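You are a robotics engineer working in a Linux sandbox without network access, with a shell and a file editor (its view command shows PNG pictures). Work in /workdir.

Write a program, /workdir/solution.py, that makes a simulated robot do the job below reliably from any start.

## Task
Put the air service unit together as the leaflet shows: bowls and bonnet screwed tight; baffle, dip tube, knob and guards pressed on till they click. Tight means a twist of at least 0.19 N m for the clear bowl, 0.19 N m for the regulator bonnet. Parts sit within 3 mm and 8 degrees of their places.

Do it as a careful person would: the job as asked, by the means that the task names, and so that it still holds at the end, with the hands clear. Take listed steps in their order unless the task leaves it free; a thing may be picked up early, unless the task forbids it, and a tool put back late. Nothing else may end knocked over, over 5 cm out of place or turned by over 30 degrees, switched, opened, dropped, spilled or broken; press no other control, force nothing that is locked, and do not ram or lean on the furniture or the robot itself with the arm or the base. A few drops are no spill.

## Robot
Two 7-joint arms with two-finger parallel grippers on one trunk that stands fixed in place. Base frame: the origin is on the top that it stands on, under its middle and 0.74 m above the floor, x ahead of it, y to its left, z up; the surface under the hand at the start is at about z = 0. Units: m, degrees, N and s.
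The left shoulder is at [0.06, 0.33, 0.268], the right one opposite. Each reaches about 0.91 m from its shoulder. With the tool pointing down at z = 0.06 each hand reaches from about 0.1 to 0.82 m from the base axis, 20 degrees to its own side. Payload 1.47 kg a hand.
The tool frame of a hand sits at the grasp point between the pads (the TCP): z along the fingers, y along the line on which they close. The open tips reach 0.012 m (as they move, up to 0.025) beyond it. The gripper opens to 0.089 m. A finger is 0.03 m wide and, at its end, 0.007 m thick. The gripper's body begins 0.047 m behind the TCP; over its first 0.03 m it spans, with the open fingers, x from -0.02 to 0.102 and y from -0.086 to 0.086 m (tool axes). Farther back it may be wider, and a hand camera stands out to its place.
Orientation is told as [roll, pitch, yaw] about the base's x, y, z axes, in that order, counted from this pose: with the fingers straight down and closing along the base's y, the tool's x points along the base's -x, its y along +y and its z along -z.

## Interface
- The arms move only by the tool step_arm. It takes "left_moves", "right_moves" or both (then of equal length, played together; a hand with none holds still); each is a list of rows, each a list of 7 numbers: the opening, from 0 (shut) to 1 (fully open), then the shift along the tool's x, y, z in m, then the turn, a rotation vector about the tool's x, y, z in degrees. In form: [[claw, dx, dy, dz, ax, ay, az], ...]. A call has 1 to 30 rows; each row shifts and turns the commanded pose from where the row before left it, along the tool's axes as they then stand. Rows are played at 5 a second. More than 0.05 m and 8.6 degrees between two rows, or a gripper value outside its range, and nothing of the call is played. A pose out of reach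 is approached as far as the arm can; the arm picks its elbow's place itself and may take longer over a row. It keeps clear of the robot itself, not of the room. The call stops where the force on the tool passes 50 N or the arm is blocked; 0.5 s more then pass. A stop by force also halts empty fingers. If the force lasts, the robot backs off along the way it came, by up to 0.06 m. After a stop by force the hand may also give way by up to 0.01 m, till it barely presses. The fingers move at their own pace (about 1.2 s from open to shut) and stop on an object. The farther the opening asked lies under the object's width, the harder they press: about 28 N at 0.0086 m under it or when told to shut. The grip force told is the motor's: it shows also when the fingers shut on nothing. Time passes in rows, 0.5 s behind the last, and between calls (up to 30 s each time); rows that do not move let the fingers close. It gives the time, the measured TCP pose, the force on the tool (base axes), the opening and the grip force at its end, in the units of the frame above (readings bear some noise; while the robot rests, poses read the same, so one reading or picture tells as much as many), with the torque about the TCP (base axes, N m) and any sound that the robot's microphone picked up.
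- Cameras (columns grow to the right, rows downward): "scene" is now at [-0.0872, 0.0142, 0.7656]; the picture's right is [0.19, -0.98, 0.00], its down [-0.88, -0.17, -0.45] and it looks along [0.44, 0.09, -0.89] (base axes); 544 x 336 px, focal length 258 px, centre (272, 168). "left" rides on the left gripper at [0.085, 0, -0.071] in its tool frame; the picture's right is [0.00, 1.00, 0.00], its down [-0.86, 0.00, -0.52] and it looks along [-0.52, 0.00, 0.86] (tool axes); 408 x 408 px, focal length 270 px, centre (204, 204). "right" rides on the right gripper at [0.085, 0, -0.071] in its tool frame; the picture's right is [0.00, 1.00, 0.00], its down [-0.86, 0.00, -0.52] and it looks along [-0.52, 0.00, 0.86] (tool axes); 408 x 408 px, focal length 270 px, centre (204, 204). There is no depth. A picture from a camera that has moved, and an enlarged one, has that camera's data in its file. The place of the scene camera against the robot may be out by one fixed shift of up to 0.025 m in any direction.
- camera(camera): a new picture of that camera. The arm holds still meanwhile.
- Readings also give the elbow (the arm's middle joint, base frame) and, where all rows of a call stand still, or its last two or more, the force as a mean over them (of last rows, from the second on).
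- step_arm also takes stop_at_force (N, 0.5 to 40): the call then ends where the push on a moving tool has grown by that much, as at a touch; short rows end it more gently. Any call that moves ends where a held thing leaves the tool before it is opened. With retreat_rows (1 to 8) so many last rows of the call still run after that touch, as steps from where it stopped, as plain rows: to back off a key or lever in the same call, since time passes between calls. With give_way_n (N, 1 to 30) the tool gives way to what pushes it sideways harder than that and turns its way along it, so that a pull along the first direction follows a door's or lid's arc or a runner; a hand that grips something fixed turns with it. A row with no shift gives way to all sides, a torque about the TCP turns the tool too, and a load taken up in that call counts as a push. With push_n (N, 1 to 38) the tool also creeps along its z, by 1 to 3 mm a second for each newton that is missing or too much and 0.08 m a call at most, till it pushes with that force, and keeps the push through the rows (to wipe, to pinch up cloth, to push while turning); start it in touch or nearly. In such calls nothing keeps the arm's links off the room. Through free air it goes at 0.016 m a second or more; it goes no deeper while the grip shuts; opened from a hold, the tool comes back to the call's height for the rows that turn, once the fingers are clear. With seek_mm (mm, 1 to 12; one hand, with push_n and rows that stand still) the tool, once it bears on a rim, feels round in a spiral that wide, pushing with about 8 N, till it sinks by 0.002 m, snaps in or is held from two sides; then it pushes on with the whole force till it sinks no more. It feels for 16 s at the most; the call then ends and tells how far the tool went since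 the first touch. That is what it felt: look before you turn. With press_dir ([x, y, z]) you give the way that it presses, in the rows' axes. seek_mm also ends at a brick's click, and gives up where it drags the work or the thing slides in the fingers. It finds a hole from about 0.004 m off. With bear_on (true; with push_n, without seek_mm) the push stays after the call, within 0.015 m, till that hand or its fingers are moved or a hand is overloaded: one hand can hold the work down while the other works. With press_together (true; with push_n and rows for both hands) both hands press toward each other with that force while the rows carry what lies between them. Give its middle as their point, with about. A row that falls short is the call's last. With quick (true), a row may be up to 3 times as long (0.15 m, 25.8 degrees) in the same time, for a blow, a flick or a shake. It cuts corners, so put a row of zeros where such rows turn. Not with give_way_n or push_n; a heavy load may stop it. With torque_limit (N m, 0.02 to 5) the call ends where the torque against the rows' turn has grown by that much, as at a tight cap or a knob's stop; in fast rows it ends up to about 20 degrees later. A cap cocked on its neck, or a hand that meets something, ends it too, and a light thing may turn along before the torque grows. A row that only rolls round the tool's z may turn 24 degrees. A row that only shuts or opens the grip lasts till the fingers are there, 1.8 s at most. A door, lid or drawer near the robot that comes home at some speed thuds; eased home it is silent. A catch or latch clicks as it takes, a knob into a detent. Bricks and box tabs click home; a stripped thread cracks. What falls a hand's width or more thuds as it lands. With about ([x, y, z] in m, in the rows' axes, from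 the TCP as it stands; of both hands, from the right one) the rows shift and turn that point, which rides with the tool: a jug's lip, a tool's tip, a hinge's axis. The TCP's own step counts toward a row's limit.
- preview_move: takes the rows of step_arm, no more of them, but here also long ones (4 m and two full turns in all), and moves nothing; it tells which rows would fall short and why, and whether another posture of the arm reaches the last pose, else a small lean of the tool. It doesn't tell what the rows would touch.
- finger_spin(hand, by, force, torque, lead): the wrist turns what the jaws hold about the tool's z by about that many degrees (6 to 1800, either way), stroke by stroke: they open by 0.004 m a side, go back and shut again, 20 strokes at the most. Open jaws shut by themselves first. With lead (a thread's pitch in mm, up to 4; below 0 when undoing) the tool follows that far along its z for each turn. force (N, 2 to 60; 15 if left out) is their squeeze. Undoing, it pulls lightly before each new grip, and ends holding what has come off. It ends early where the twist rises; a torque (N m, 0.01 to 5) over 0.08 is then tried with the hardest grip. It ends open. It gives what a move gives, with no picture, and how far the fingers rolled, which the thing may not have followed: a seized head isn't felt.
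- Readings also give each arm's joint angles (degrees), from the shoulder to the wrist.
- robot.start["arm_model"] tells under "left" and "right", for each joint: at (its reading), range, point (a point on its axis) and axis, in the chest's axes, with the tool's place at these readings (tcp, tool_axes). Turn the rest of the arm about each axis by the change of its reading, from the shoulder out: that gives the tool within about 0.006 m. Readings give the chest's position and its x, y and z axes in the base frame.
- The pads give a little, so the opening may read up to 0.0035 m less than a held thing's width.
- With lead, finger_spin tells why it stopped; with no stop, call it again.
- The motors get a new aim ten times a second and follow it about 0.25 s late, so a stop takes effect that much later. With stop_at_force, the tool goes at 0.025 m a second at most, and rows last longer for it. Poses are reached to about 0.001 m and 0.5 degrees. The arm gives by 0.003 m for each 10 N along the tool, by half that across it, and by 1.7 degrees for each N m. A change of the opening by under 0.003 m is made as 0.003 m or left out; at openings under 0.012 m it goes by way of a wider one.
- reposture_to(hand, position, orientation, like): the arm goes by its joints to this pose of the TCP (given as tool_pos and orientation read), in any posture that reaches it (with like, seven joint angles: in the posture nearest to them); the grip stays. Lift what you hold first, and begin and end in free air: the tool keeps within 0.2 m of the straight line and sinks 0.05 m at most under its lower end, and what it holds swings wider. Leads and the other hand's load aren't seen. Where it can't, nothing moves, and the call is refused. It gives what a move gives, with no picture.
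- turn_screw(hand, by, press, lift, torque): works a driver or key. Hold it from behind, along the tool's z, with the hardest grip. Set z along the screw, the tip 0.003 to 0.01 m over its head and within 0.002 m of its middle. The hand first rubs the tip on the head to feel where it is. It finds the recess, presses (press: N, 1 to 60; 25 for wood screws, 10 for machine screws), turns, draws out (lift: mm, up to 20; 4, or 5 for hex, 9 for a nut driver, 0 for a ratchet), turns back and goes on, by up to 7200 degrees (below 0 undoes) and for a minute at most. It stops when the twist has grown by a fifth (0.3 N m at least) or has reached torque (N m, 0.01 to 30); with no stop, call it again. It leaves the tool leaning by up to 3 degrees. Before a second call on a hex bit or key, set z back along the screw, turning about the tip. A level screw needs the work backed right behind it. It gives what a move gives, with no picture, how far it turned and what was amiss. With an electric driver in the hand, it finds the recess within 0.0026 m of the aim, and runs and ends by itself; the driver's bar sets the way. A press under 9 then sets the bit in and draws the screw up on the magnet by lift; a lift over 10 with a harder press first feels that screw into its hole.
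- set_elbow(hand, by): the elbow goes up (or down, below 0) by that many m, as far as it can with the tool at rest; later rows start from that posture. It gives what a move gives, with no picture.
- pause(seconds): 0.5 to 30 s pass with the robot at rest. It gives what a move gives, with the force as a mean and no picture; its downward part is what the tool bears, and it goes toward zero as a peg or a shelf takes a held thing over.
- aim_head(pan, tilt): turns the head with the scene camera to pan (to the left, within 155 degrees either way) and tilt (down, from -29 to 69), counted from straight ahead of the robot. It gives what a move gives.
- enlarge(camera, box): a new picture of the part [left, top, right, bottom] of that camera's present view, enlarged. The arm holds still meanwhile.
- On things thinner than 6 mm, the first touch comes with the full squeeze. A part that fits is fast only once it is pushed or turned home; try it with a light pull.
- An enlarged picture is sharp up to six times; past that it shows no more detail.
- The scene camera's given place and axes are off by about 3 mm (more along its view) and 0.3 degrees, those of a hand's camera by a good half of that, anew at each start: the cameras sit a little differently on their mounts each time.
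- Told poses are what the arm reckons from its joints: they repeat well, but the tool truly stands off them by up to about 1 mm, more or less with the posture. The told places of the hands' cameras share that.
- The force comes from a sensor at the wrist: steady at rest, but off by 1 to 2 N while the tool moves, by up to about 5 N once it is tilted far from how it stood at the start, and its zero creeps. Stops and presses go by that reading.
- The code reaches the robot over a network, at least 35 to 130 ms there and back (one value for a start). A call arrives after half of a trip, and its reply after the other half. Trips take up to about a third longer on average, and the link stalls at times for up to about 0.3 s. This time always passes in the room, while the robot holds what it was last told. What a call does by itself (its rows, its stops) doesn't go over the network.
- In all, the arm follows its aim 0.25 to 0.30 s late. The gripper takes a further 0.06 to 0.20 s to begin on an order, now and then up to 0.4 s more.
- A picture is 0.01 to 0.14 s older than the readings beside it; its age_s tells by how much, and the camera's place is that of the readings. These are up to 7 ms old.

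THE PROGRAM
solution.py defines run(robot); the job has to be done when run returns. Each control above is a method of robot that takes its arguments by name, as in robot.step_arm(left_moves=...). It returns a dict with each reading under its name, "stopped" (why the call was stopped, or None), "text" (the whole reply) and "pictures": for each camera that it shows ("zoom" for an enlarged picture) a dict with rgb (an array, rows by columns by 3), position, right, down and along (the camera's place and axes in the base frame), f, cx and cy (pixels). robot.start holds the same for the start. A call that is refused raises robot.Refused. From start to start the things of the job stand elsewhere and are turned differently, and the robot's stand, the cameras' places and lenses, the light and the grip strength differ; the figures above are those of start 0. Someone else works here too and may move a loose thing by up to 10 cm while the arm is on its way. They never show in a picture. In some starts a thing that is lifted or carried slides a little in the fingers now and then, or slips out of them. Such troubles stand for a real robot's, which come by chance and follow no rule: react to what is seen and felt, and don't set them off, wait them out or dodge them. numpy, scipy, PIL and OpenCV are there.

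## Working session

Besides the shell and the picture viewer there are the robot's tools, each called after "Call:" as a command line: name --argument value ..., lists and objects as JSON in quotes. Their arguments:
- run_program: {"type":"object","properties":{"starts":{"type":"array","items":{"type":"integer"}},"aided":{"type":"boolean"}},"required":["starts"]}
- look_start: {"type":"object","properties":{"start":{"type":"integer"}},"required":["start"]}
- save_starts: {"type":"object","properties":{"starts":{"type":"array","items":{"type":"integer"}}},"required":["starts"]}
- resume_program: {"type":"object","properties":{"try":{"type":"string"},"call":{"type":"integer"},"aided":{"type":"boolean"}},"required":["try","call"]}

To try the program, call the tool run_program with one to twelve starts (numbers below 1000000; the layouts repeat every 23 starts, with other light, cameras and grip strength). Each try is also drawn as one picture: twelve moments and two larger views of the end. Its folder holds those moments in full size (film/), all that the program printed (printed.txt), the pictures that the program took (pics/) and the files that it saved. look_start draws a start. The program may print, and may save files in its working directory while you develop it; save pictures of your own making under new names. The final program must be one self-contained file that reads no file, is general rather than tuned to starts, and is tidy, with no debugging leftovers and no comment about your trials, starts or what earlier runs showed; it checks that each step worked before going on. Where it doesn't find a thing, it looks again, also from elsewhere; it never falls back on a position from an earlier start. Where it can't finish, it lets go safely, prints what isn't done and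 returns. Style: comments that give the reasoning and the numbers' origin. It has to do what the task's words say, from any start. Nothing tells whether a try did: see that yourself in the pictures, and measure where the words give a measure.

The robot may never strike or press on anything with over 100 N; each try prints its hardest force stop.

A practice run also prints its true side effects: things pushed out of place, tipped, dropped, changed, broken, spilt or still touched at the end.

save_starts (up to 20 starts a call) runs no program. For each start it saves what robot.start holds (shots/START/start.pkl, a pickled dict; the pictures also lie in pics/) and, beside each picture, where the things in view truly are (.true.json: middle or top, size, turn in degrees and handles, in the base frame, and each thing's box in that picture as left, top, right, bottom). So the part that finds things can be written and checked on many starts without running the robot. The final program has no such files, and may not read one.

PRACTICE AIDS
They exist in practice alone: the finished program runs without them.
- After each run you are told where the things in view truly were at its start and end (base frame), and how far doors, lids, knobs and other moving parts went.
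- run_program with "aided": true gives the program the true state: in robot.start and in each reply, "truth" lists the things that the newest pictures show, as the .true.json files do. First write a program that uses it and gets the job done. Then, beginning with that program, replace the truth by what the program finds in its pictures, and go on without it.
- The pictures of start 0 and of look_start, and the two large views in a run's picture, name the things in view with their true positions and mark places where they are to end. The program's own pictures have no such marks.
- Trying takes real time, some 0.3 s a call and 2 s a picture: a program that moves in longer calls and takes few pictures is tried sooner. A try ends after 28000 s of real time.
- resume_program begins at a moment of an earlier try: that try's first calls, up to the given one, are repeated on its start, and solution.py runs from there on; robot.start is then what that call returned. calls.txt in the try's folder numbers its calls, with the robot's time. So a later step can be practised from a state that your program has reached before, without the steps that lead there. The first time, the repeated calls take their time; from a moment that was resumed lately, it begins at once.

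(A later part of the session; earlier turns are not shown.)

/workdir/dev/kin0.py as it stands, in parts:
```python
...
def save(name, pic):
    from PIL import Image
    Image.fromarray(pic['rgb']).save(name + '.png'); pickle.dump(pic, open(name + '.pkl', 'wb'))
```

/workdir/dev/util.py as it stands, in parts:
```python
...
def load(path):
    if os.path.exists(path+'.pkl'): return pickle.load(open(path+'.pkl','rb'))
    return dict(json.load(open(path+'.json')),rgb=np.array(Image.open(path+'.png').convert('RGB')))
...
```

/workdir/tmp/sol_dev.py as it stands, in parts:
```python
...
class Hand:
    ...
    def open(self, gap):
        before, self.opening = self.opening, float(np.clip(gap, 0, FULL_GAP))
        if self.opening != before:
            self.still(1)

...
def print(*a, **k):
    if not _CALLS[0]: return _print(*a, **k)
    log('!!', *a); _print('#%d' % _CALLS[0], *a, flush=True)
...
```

```bash
cd /workdir; grep -h "LEANT\|NEAR" runs/048_*/log.txt | cut -c1-200; grep -B14 "!! bowl: the bowl met\|!! guard: the guard does not" runs/048_start236/log.txt | cut -c1-230 | grep -v "measure\|identify"; grep -B3 "!! .*did not close" runs/048_start264/log.txt runs/048_start231/log.txt -h | cut -c1-200; python3 - <<'E'
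import pickle,numpy as np
L=pickle.load(open('/workdir/tmp/layouts.pkl','rb'))
for n,l in L.items():
    e,ax=l['leaflet']
    for k,m,a in l['parts']:
        q=(m-e)@ax
        if q[0]>-0.045 and abs(q[1])<0.27: print(n,k,(q[:2]*1000).round(),end='; ')
E
```

```text
#487 NEAR step_arm left 30 0.0241 [1.5, 40.5, 31.5, 124.6, 18.9, 86.4, -153.9]
#488 NEAR step_arm left 30 0.0246 [1.5, 40.4, 31.6, 124.8, 19.0, 86.2, -154.0]
#645 NEAR step_arm left 30 0.0236 [51.2, 8.7, -0.9, 145.2, 47.0, 42.6, -140.3]
#646 NEAR step_arm left 30 0.0234 [51.2, 8.7, -0.9, 145.2, 47.1, 42.5, -140.1]
#594 in hand bowl 318 0.9422 0.6104 0.0000 44.1000 TRUE [-0.2, -0.3, 0.1] tilt 0/0
#597 in hand bowl 318 0.9249 0.6190 0.0000 44.1000 TRUE [-0.1, 0.3, -0.3] tilt 0/0
#600    ~ step_arm 846.0000 [0.2983, -0.0219, 0.1377] F [-0.5, 0.1, -0.1] gap 0.0441 row 11 (right hand): FORCE []
#600 lowered bowl [-0.6023, -0.7285, 0.2149] [-0.5, 0.1, -0.1] [-0.05, -0.08, 0.03]
#604 sits bowl [-0.2548, -0.3125, -0.1951] 0.9355 TRUE [-0.5032, -0.9354] z[62.0, 161.0] tilt 0
#607    ~ finger_spin 931.0000 [0.298, -0.0223, 0.1311] F [-0.6, 0.3, -0.8] gap 0.0657 the twist at the wrist rose to the torque asked for ['fingers rolled: 1068.0', 'strokes: 8', 'stopped: the twist at the wrist rose to the torqu
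#607 spun 1068.0000 [298.0, -22.3, 131.1] [0.2, 0.4, -137.1]
#610 sits bowl [0.0663, -0.0499, -0.1447] 0.9488 TRUE [-0.5032, -0.9354] z[56.0, 155.0] tilt 0
#610 plan bowl right 1.9333 15 15 [-70.48, 0.0, -9.99] 44.0000 58.0000 [0.0, 0.0, 0.09] None [80.69, -41.88, -35.0, 164.54, -17.66, 67.2, -145.96] [-46.2, -42.6, 34.7, 115.4, 23.1, 100.8, -14.6]
#618 second look [0.2006, -0.1619, 0.022] 0.0542 0.1496 0.9714 bowl [0.2422, -0.1395, 0.022] [-0.8599, -0.5105, 0.0]
#623 gripped bowl 42.9000 44.0000 27.4 [0.0247, -0.2929, 0.5052] [-1.4, -0.7, 3.0]
#630    ~ step_arm 987.1000 [0.369, -0.4086, 0.0895] F [-0.8, 0.4, -0.4] gap 0.0432 row 8 (right hand): FORCE []
#631 !! bowl: the bowl met something before the mat
--
#696    ~ step_arm 1163.9000 [0.3799, 0.1449, 0.0387] F [-0.7, 0.7, -0.4] gap 0.0513 row 11 (right hand): FORCE []
#696 put down guard [0.9112, 0.2626, 0.1418] [-0.7, 0.7, -0.4] TRUE [-0.5, 0.1, -0.7] tilt 180/0
#698 plan guard left 0.6220 0 None [0.0, 0.0, 63.14] 51.2000 65.2000 [0.0, 0.0, 0.09] None [-7.05, -14.74, 35.0, 142.81, 11.0, 49.88, -25.11] [-25.8, -26.8, 0.6, 114.2, 0.3, 92.3, -25.4]
#708 second look [0.3897, 0.1506, 0.032] 0.0410 0.0000 0.9786 guard [0.3894, 0.1505, 0.0] [0.0, 0.0, 1.0]
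#713 gripped guard 50.4000 51.2000 26.9 [-0.3613, 0.682, -0.2351] [0.6, 1.5, 0.6]
#716 in hand guard 1528 0.9412 0.5898 0.0000 50.4000 TRUE [0.0, 0.6, 0.4] tilt 180/0
#720 in hand guard 1528 0.9461 0.5940 0.0000 50.4000 TRUE [0.4, -0.1, 0.2] tilt 180/0
#723    ~ step_arm 1207.5000 [0.2993, -0.0209, 0.1262] F [0.8, 1.2, 1.0] gap 0.0504 row 26 (left hand): FORCE []
#723 lowered guard [-0.04, -0.31, 5.89] [0.8, 1.2, 1.0] [-0.2, 0.17, 0.02]
#724 eased [-0.04, -0.71, 5.79] [0.6, 2.2, 7.7] [-0.1, 0.1, 45.0]
#725    ~ step_arm 1226.5000 [0.3003, -0.0216, 0.1261] F [-8.7, 5.9, 10.0] gap 0.0504  ['the left tool went since the first touch: [0.0009, -0.0002, -0.0002]']
#725 sought [0.96, -1.01, 5.79] [-8.7, 5.9, 10.0] [0.4, 0.9, 42.6]
#726 !! guard: the guard does not go down
#418 measure diaphragm [-1.51, -0.16, 0.0] 0.0000 0.9745 [46.33, -142.54, 0.0]
#420 measure diaphragm [0.2657, -0.3481, 0.0] 0.0000 0.9733 [46.6, -142.89, 0.0]
#422 gripped diaphragm 4.8000 14.0000 0.1 [0.0797, -0.1353, 0.1029] [0.0, 0.2, -0.5]
#424 !! diaphragm: the fingers did not close on the diaphragm as they should
--
#133 measure swirl ring [-0.574, 0.0303, 0.0] 0.0000 0.8481 [444.19, 126.05, -0.0]
#135 measure swirl ring [0.3128, 0.0042, 0.0] 0.0000 0.4926 [444.5, 126.05, -0.0]
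#137 gripped swirl ring 24.4000 34.0000 0.1 [-0.3014, -0.4532, -0.3151] [0.0, 0.1, 0.2]
#139 !! swirl ring: the fingers did not close on the swirl ring as they should
3 poppet [-39. -97.]; 3 dip tube [ -38. -236.]; 17 baffle [-16. 257.]; 19 main spring [ -43. -113.]; 21 poppet [-43. -43.]; 
```

```bash
cd /workdir; python3 - <<'E'
from PIL import Image
ds=[267,240,235,248,236,243,246]
out=Image.new('RGB',(4*320,2*240))
for k,d in enumerate(ds):
    im=Image.open(f'/workdir/runs/048_start{d}/film.png').crop((160,660,480,900)); out.paste(im,(320*(k%4),240*(k//4)))
out.save('/workdir/tmp/ends.png')
E
```

```text
(no output)
```

View /workdir/tmp/ends.png

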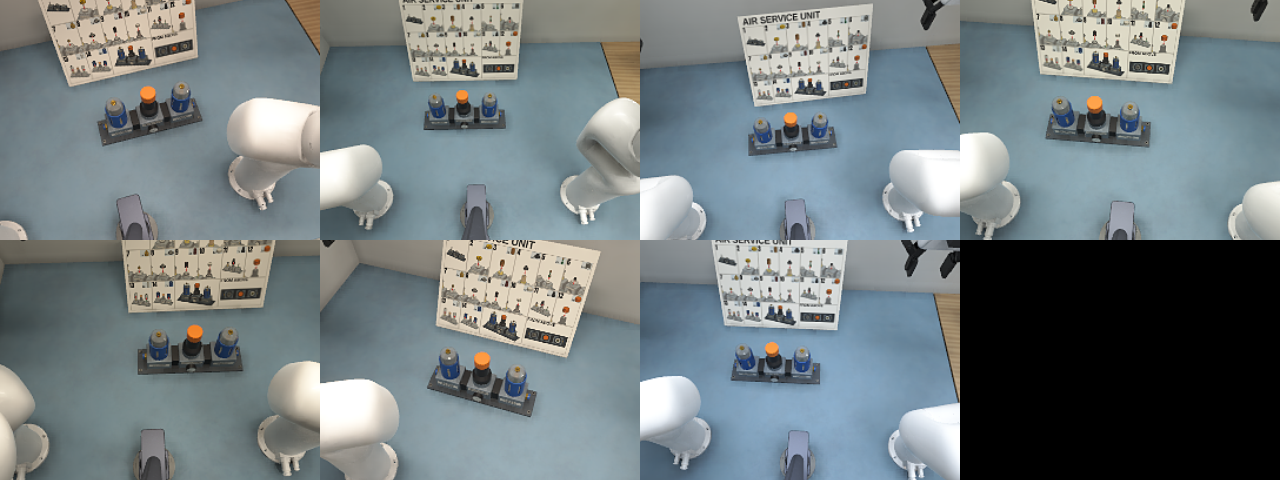

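```bash
cd /workdir; grep -H "sits \(swirl ring\|filter element\|main spring\|poppet spring\)" runs/04[2348]_*/log.txt | grep -v "tilt 0$" | grep TRUE | cut -c1-150 | head -20; grep -H "sits \(swirl ring\|filter element\)" runs/044_*/log.txt | grep "tilt 0$" | cut -c1-150 | head -4
```

```text
runs/044_start140/log.txt:#432 sits poppet spring [-0.2912, -0.1409, -0.382] 0.8462 TRUE [0.0629, -0.0508] z[56.0, 71.0] tilt 180
runs/044_start142/log.txt:#232 sits filter element [0.49, -0.4418, -0.3523] 1.0000 TRUE [0.149, 0.0167] z[76.0, 110.0] tilt 180
runs/044_start144/log.txt:#461 sits poppet spring [0.1438, 0.2773, -0.6885] 0.6296 TRUE [0.2927, 0.0184] z[56.0, 71.0] tilt 180
runs/044_start145/log.txt:#186 sits swirl ring [-0.06, -0.7, 1.53] 0.9278 TRUE [0.7117, 0.9236] z[66.0, 76.0] tilt 180
runs/044_start146/log.txt:#166 sits swirl ring [-0.13, 0.35, 1.39] 0.9148 TRUE [0.42, -1.06] z[66.0, 76.0] tilt 180
runs/044_start147/log.txt:#618 sits main spring [0.39, -0.96, -1.57] 0.8889 TRUE [0.5629, -0.6097] z[87.0, 123.0] tilt 180
runs/044_start154/log.txt:#527 sits main spring [0.89, 0.4, -1.63] 0.9851 TRUE [0.304, -0.2435] z[87.0, 123.0] tilt 180
runs/044_start138/log.txt:#164 sits swirl ring [0.51, -0.91, 1.31] 0.9019 TRUE [-0.033, -0.9419] z[66.0, 76.0] tilt 0
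runs/044_start138/log.txt:#231 sits filter element [0.184, -0.0383, -0.1554] 0.9828 TRUE [-0.033, -0.9419] z[76.0, 110.0] tilt 0
runs/044_start139/log.txt:#149 sits swirl ring [0.9, -0.19, 1.77] 0.9283 TRUE [-0.4468, 0.0241] z[66.0, 76.0] tilt 0
runs/044_start139/log.txt:#199 sits filter element [0.1876, -0.1142, 0.3798] 0.9929 TRUE [-0.4468, -0.9759] z[76.0, 110.0] tilt 0
```

```bash
cd /workdir; pkill -f t_synth; ls; ls src dev; cat build.sh; wc -l src/*
```

```text
__pycache__
build.sh
dev
pics
runs
shots
solution.py
src
start0
tmp
dev:
base.py
e1.py
e10.py
e11.py
e12.py
e13.py
e14.py
e15.py
e16.py
e17.py
e18.py
e19.py
e2.py
e3.py
e4.py
e5.py
e6.py
e7.py
e8.py
e9.py
ends.py
kin0.py
log.py
mont.py
ortho.py
ov.py
rect.py
seats.py
sub.py
t_cover.py
t_leaf.py
t_plan.py
t_rec.py
t_state.py
t_sweep.py
t_synth.py
tri.py
util.py
vb.py
vraw.py

src:
10_geometry.py
20_parts.py
30_edges.py
40_room.py
50_arm.py
55_seeing.py
60_setup.py
65_bench.py
70_plan.py
80_handling.py
90_job.py
#!/bin/bash
# ./build.sh final            -> stand-alone program
# ./build.sh dev/log.py ...   -> with logging and extras
cd /workdir
if [ "$1" = final ]; then cat src/*.py | grep -v '#DEV$' | grep -vE '^\s*(log|keep|keep_blob|truth|save_state)\(' > solution.py
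else cat src/*.py "$@" > solution.py; fi
python3 -m py_compile solution.py && wc -l solution.py
   167 src/10_geometry.py
   170 src/20_parts.py
   201 src/30_edges.py
    94 src/40_room.py
   472 src/50_arm.py
   309 src/55_seeing.py
    93 src/60_setup.py
    74 src/65_bench.py
   355 src/70_plan.py
   210 src/80_handling.py
   213 src/90_job.py
  2358 total
```

```bash
cd /workdir; cat > tmp/flip.py <<'E'
import pickle, numpy as np
from PIL import Image
fs=['runs/044_start145/s186.pkl','runs/044_start146/s166.pkl','runs/044_start142/s232.pkl','runs/044_start138/s164.pkl','runs/044_start138/s231.pkl','runs/044_start139/s149.pkl','runs/044_start139/s199.pkl']
ims=[]
for f in fs:
    d=pickle.load(open(f,'rb'))
    print(f,list(d.keys()))
    ims.append(Image.fromarray(d['told']['rgb'].astype('uint8')).resize((408,408)))
W=Image.new('RGB',(408*4,408*2))
for i,m in enumerate(ims):
    k=i if i<3 else i+1
    W.paste(m,(408*(k%4),408*(k//4)))
W.save('tmp/flip.png')
E
python3 tmp/flip.py; sed -n 1,170p src/20_parts.py
```

```text
runs/044_start145/s186.pkl ['told', 'step', 'seat', 'boxes', 'true']
runs/044_start146/s166.pkl ['told', 'step', 'seat', 'boxes', 'true']
runs/044_start142/s232.pkl ['told', 'step', 'seat', 'boxes', 'true']
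runs/044_start138/s164.pkl ['told', 'step', 'seat', 'boxes', 'true']
runs/044_start138/s231.pkl ['told', 'step', 'seat', 'boxes', 'true']
runs/044_start139/s149.pkl ['told', 'step', 'seat', 'boxes', 'true']
runs/044_start139/s199.pkl ['told', 'step', 'seat', 'boxes', 'true']
# ---------------------------------------------------------------- the parts

class Shape:
    """A turned part, given by its outer profile: (radius, height) in mm from the foot up."""

    def __init__(self, *profile):
        points = np.array([(0, profile[0][1]), *profile, (0, profile[-1][1])], float) * MM
        self.r, self.h = points.T
        self.height, self.radius = self.h[-1], self.r.max()
        self.diagonal = math.hypot(2 * self.radius, self.height)
        self.framed = 0.012 + 0.55 * self.diagonal   # the radius of a picture that shows it with a border
        levels = np.linspace(0, self.height, 200)
        self.bulk = float(np.average(levels, weights=self.radius_at(levels) ** 2))   # height of its middle

    def radius_at(self, h):
        return np.interp(h, self.h + np.arange(len(self.h)) * 1e-9, self.r, left=0, right=0)

    def widest(self, low, high):
        return float(self.radius_at(np.linspace(low, high, 40)).max())

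    def solids(self, base, axis):
        """A stack of rods round it; chamfers (under 1.4 mm) are taken into their neighbours."""
        steps = [i for i in range(len(self.h) - 1) if self.h[i + 1] - self.h[i] > 1.4 * MM]
        tops = [self.h[i] for i in steps[1:]] + [self.height]
        feet = [self.h[0]] + tops[:-1]
        return [Rod(base + foot * axis, base + top * axis, max(self.r[i], self.r[i + 1]))
                for i, foot, top in zip(steps, feet, tops)]

    def surface(self, base, axis, around=16):
        """Points on the profile's corners, all the way round."""
        return base + self.h[1:-1, None, None] * axis + self.r[1:-1, None, None] * circle(axis, around)

    def lift(self, axis):
        """How high the foot's middle is when the part rests on the table with this axis."""
        return float((self.r * norm(flat(axis)) - self.h * axis[2]).max())

    def rests(self):
        """The tilts at which it can rest: the sides of its section's hull that have the middle
        of its bulk well over them."""
        section = np.stack([np.concatenate([self.r, -self.r]), np.tile(self.h, 2)], 1)
        hull, tilts = ConvexHull(section), set()
        for (a, b), (across, along, offset) in zip(section[hull.simplices], hull.equations):
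            over = np.dot([0, self.bulk] - a, unit(b - a))
            if min(over, norm(b - a) - over) > 0.1 * abs(self.bulk * along + offset):
                tilts.add(round(math.degrees(math.atan2(abs(across), -along))))
        return sorted(tilts)

    def tipping(self, rest):
        """How many degrees it can be tilted on from this rest before it tips over."""
        axes = [turn(Y, tilt) @ Z for tilt in range(rest + 1, 183)]
        return int(np.argmax(np.diff([self.lift(axis) + self.bulk * axis[2] for axis in axes]) < 0)) + 1

    def outline(self, base, axis, eye, pitch):
        """Points about `pitch` apart on the silhouette seen from `eye`, and their tangents."""
        axes = frame(axis, eye - base)
        ex, _, ez = (eye - base) @ axes
        r, h = self.r, self.h
        length = np.hypot(np.diff(r), np.diff(h))
        tr, th = np.diff(r) / length, np.diff(h) / length
        found = []
        for i in range(len(length)):
            # A cone's flank shows as the two lines along which the view grazes it.
            cos = (r[i] + tr[i] * (ez - h[i]) / th[i]) / max(ex, 1e-9) if th[i] > 0 else 2
            if abs(cos) < 1:
                s = np.arange(pitch / 2, length[i], pitch)
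                for sin in (math.sqrt(1 - cos * cos), -math.sqrt(1 - cos * cos)):
                    tangent = np.array([tr[i] * cos, tr[i] * sin, th[i]])
                    points = [r[i] * cos, r[i] * sin, h[i]] + s[:, None] * tangent
                    found.append(np.hstack([points, np.tile(tangent, (len(s), 1))]))
            # An outer corner shows where one of its faces is turned to the eye and one away.
            if i > 0 and tr[i - 1] * th[i] - th[i - 1] * tr[i] > 0:
                a = np.linspace(0, 2 * np.pi, max(12, int(2 * np.pi * r[i] / pitch)), endpoint=False)
                facing = [th[k] * (ex * np.cos(a) - r[i]) - tr[k] * (ez - h[i]) > 0 for k in (i - 1, i)]
                a = a[facing[0] != facing[1]]
                found.append(np.stack([r[i] * np.cos(a), r[i] * np.sin(a), h[i] + 0 * a,
                                       -np.sin(a), np.cos(a), 0 * a], 1))
        found = np.vstack(found)
        # A point is hidden if its ray to the eye passes through the part.
        rays = [ex, 0, ez] - found[:, :3]
        rays /= np.linalg.norm(rays, axis=1, keepdims=True)
        steps = np.linspace(0, 1, 48)[1:] ** 1.5 * self.diagonal
        way = found[:, None, :3] + steps[:, None] * rays[:, None]
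        hidden = (np.hypot(way[..., 0], way[..., 1]) < self.radius_at(way[..., 2]) - 0.1 * MM).any(1)
        return base + found[~hidden, :3] @ axes.T, found[~hidden, 3:] @ axes.T


class Kind:
    """A kind of part. The fingertips are `hold` above its foot when it is held for fitting. Up to
    the height `clear` it hardly shows against the mat, and from the height `brass` on it is of
    brass (all in mm). Its `make` may be "cap" (with a plain top and a hollow foot), "rubber" or
    "coil" (a spring so short that its outline doesn't tell how it lies). The other keywords bound
    the shares of the colours that it shows in a picture."""

    def __init__(self, name, profile, hold, reversible=False, clear=0, brass=0, make=None, **colours):
        self.name, self.shape, self.reversible, self.make = name, Shape(*profile), reversible, make
        self.hold, self.clear, self.brass = hold * MM, clear * MM, brass * MM
        # A colour that isn't named may show in 2 % of the pixels, as fringes along edges.
        self.colours = dict(red=(0, 0.02), warm=(0, 0.02), green=(0, 0.02), blue=(0, 0.02)) | colours
        self.rests = [tilt for tilt in self.shape.rests() if tilt <= 90 or not reversible]

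    def settled(self, base, axis):
        """The pose that it drops into when it is let go at one of its rests or a little past it."""
        tilt = math.radians(max(rest for rest in self.rests if rest < angle(axis, Z) + 4))
        axis = unit(flat(axis) + 1e-9 * X) * math.sin(tilt) + Z * math.cos(tilt)
        return flat(base) + self.shape.lift(axis) * Z, axis

    def squeeze(self, width):
        """The opening that grips it firmly across this width, and the least reading that then shows
        it to be there. The full grip comes 9 mm under the width and the pads give by up to 3.5 mm;
        rubber gives by up to a third of its width."""
        if self.make == "rubber":
            opening = min(width - 0.009, 0.6 * width)
            return opening, opening + 0.002
        return width - 0.009, width - 0.005

    def likeness(self, shares):
        """1 if the colours' shares are within its bounds, and a third of that for each tenth outside."""
        amiss = sum(max(low - shares[colour], shares[colour] - high, 0) for colour, (low, high) in self.colours.items())
        return math.exp(-amiss / 0.1)


# Outlines and colours as measured in enlarged pictures of the parts. Brass may glare nearly white.
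MUCH, SOME, LITTLE = (0.35, 1), (0, 0.35), (0, 0.12)
RING = Kind("swirl ring", [(16.3, 0), (17, 0.7), (17, 9.3), (16.3, 10)], 2, True, warm=(0.2, 1))
ELEMENT = Kind("filter element", [(12.4, 0), (13, 0.6), (13, 33.4), (12.4, 34)], 12, True, warm=MUCH, red=LITTLE)
BAFFLE = Kind("baffle", [(16, 0), (16, 3), (9, 3), (9, 16), (8, 17)], 5, dark=(0.2, 1))
DIP_TUBE = Kind("dip tube", [(9.5, 0), (10, 0.5), (10, 13.5), (9.5, 14), (4, 14), (4, 48), (6.4, 48), (7, 48.6),
                             (7, 58.8), (5.8, 60)], 44, brass=47.9, green=(0.2, 1), warm=(0, 0.5))
POPPET_SPRING = Kind("poppet spring", [(6.8, 0), (7.3, 0.7), (7.3, 14.3), (6.8, 15)], 7, True, make="coil")
POPPET = Kind("poppet", [(6.8, 0), (7.3, 0.5), (7.3, 9.5), (6.8, 10), (3, 10), (3, 17), (2, 18)], 11, warm=(0.08, 1))
DIAPHRAGM = Kind("diaphragm", [(19.5, 0), (20, 0.5), (20, 2), (19.5, 2.5), (14, 2.5), (14, 4.6), (13.6, 5), (7, 5),
                               (7, 17.3), (5.3, 19)], 7, make="rubber", dark=(0.25, 1))
MAIN_SPRING = Kind("main spring", [(9.5, 0), (10.4, 1.2), (10.4, 34.8), (9.5, 36)], 14, True, red=MUCH, warm=SOME)
BUTTON = Kind("spring button", [(12.5, 0), (13, 0.5), (13, 10), (12, 11)], 2, make="cap", dark=LITTLE)
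BONNET = Kind("bonnet", [(24.3, 0), (25, 0.7), (25, 18), (17.5, 26), (17.5, 63.3), (16.8, 64), (6, 64), (6, 74.5),
                         (4.5, 76)], 34, dark=MUCH)
KNOB = Kind("knob", [(19, 0), (19, 20.5), (17.5, 22)], 4, make="cap", warm=MUCH, red=SOME)
BOWL = Kind("bowl", [(22, 0), (22, 82), (20.5, 86), (15, 89), (6, 89.5), (6, 93.5), (3, 93.5), (3, 99)], 52,
            clear=80, brass=89.4, warm=(0, 0.2), green=(0, 0.05), dark=LITTLE)
GUARD = Kind("guard", [(25.2, 0), (25.6, 0.4), (25.6, 63.6), (25.2, 64)], 40, True, blue=(0.25, 1))


class Part:
    """One part: where its foot is and which way it points, if that is known. While a hand holds
    it, `grip` tells the same in the tool's axes."""

    def __init__(self, kind):
        self.kind, self.shape = kind, kind.shape
        self.base = self.axis = self.hand = self.grip = self.marks = self.last_seen = None
        self.fitted = self.given_up = self.slid = False
        self.turned = 0   # degrees that it has been screwed on by

    def lose(self):
        """Forget where it is, but for a hint where to look first."""
        self.last_seen, self.base, self.turned = self.base, None, 0
        self.fitted = self.given_up = self.slid = False
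        if self.hand:
            self.last_seen = self.hand.pose[0]
            self.hand.part = self.hand = None

    def solids(self):
        return self.shape.solids(self.base, self.axis)

    def middle(self):
        return self.base + self.axis * self.shape.height / 2

    def silhouette(self, view, above=0.0):
        return view.silhouette(self.shape, self.base, self.axis, above)
```

View /workdir/tmp/flip.png

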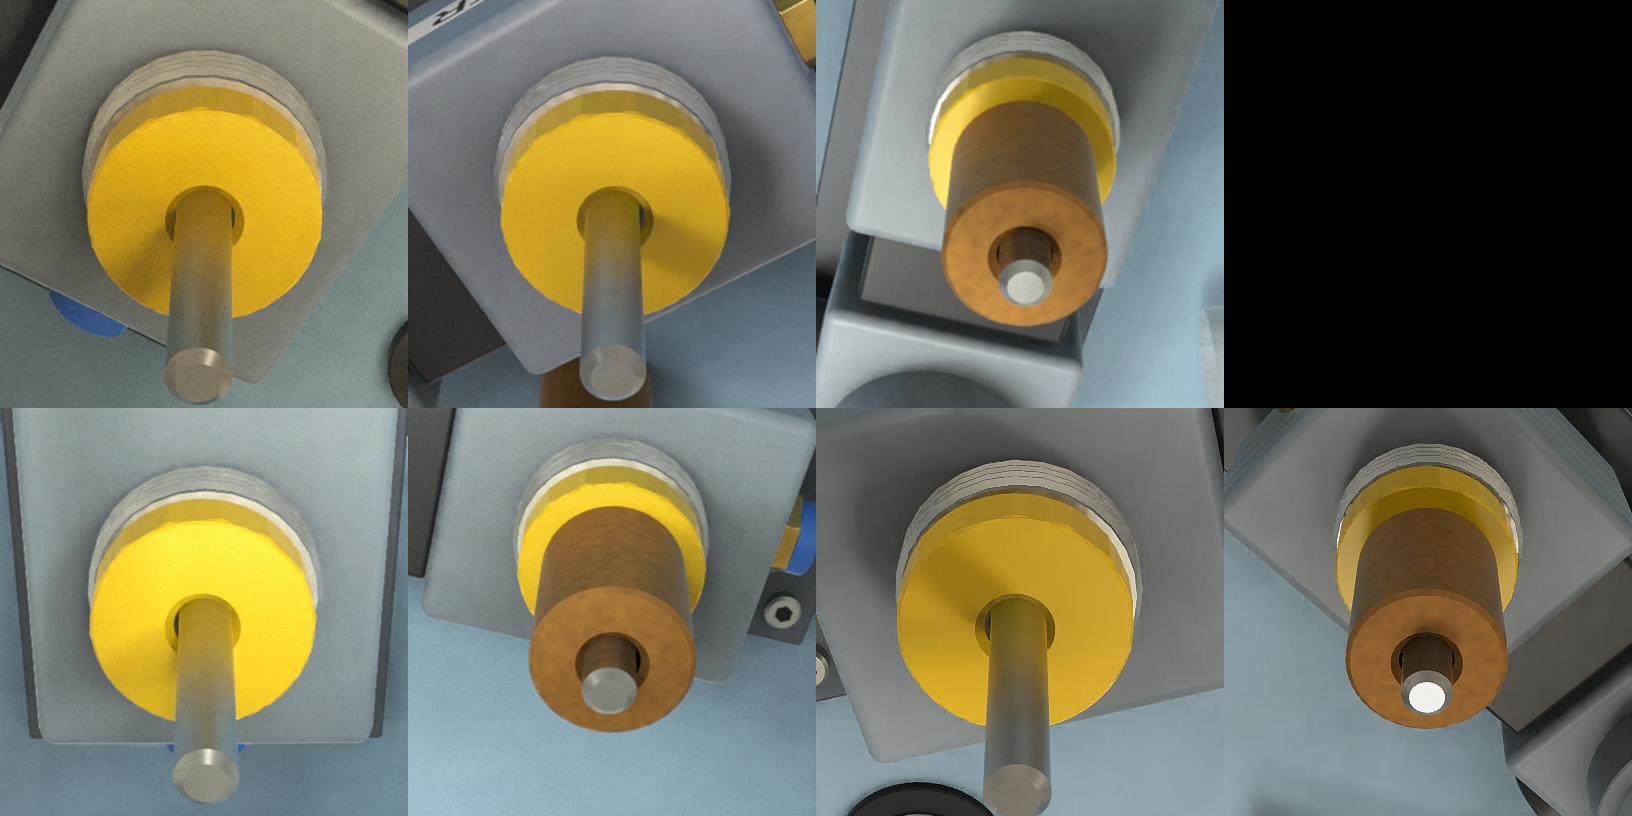

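```bash
cd /workdir; ./build.sh final; awk 'length>120' solution.py | head; grep -nE 'log\(|keep\(|truth|save_state|pickle|open\(|DEV|trial|start [0-9]' solution.py | head; python3 -m pyflakes solution.py 2>/dev/null | head; diff <(cat tmp/solution_045.py) solution.py
```

```text
2334 solution.py
1069:    def open(self, gap):
1139:    hue = np.log(unclipped(picture, free) + 12) @ [[-1, -1], [0, 2], [1, -1]]
1415:    grey = np.log(picture.colours(picture.pixels(points)).mean(2) + 20)
1462:        inside, outside = (np.log(picture.colours(picture.pixels(line)) + 12) for line in lines)
1956:                hand.open(FULL_GAP)
1970:                hand.open(FULL_GAP)
2017:        hand.open(pick.gap)
2030:                hand.open(opening)
2035:                hand.open(pick.gap)
2059:        hand.open(part.grip.gap + MARGIN)
1574,1575c1574,1576
< MARGIN = 0.014   # the fingers come down this much wider than what they are to take
< NARROW = 0.008   # or this much, in a tight spot
---
> MARGIN = 0.014     # the fingers come down this much wider than what they are to take
> NARROW = 0.008     # or this much, in a tight spot
> NEIGHBOURS = 0.2   # things this near to a part can be in the way of a hand that leans low
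1754c1755,1757
<         self.failures = []   # the picks that went wrong
---
>         self.wanted = []       # the parts of which one is to be fitted next
>         self.fitters = hands   # the hands that can bring it to its station
>         self.failures = []     # the picks that went wrong
1836,1838c1839,1842
<     def free_spots(self, part, near, count=14):
<         """Spots on the mat with room round them, near a point and spread out. A part that falls can
<         roll some 0.2 m, so those near the mat's two open edges are shunned."""
---
>     def free_spots(self, part, hand, near, count):
>         """Spots on the mat with room round them, near a point and spread out. A hand that points
>         down reaches 0.7 m from its shoulder, and a part that falls can roll some 0.2 m, so far
>         spots are shunned, and those near the mat's two open edges."""
1845c1849,1850
<         cost = (np.linalg.norm(spots - flat(near), axis=1) * 3 + (0.11 - space) * 25 + np.maximum(0, 0.27 - inside) * 15
---
>         carry, reach = (np.linalg.norm(spots - flat(point), axis=1) for point in (near, hand.chain.points[0]))
>         cost = (carry * 3 + (0.11 - space) * 25 + (np.maximum(0, reach - 0.6) + np.maximum(0, 0.27 - inside)) * 15
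1846a1852,1854
>         for other in self.wanted:   # what is taken out of its way has to stay out of it
>             if other.kind is not part.kind and other.base is not None:
>                 cost += np.maximum(0, NEIGHBOURS + 0.05 - np.linalg.norm(spots - flat(other.middle()), axis=1)) * 40
1853,1856c1861,1865
<     def put_down(self, part, hand, grip, lean, near, hover=HOVER):
<         """Ways to put the part down at this lean so that it can be taken further from there, best
<         first: the tool's position, axes and posture `hover` above the spot."""
<         spots, costs = self.free_spots(part, near)
---
>     def put_down(self, part, hand, grip, lean, near, hover=HOVER, count=14):
>         """Ways to put the part down at this lean, on one of the `count` best spots, so that it can
>         be taken further from there: the tool's position, axes and posture `hover` above the spot,
>         best first."""
>         spots, costs = self.free_spots(part, hand, near, count)
1880c1889,1890
<             return cheapest(self.picks(part, base, Z, upright_grip(part.kind), 0, False))
---
>             picks = self.picks(part, base, Z, upright_grip(part.kind), 0, False)
>             return cheapest(pick for pick in picks if pick.hand in self.fitters)
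1899,1900c1909,1911
<         yield self.carries([other for other in self.room.loose() if other not in parts
<                             and any(norm(other.middle() - part.middle()) < 0.12 for part in parts)], True)
---
>         for within in (0.6 * NEIGHBOURS, NEIGHBOURS):
>             yield self.carries([other for other in self.room.loose() if other not in parts
>                                 and any(norm(other.middle() - part.middle()) < within for part in parts)], True)
1904a1916
>         self.wanted = parts
2056c2068,2069
<         hand.travel_to_any(self.planner.put_down(part, hand, part.grip, hand.pick.lean_down, hand.pose[0], hover))
---
>         wish = part, hand, part.grip, hand.pick.lean_down, hand.pose[0], hover
>         hand.travel_to_any(self.planner.put_down(*wish) or self.planner.put_down(*wish, count=60))
2160,2161c2173,2174
<     def come_over(self, hand, step):
<         """Bring the hand to where it would hold the part 30 mm over all that is on its station."""
---
>     def ways_over(self, hand, step):
>         """The ways in which the hand could hold the part 30 mm over all that is on its station."""
2170c2183
<         hand.travel_to_any([(positions[k] + rise, axes[k], posture) for _, k, posture, _ in ways])
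---
>         return [(positions[k] + rise, axes[k], posture) for _, k, posture, _ in ways]
2223c2236
<         self.come_over(hand, step)
---
>         hand.travel_to_any(self.ways_over(hand, step))
2290a2304,2305
>         """Try a step till it has worked; each attempt goes on from what the last one left."""
>         self.planner.fitters = [hand for hand in self.hands if self.ways_over(hand, step)] or self.hands
2299c2314
<                         self.come_over(hand, step)
---
>                         hand.travel_to_any(self.ways_over(hand, step))
```

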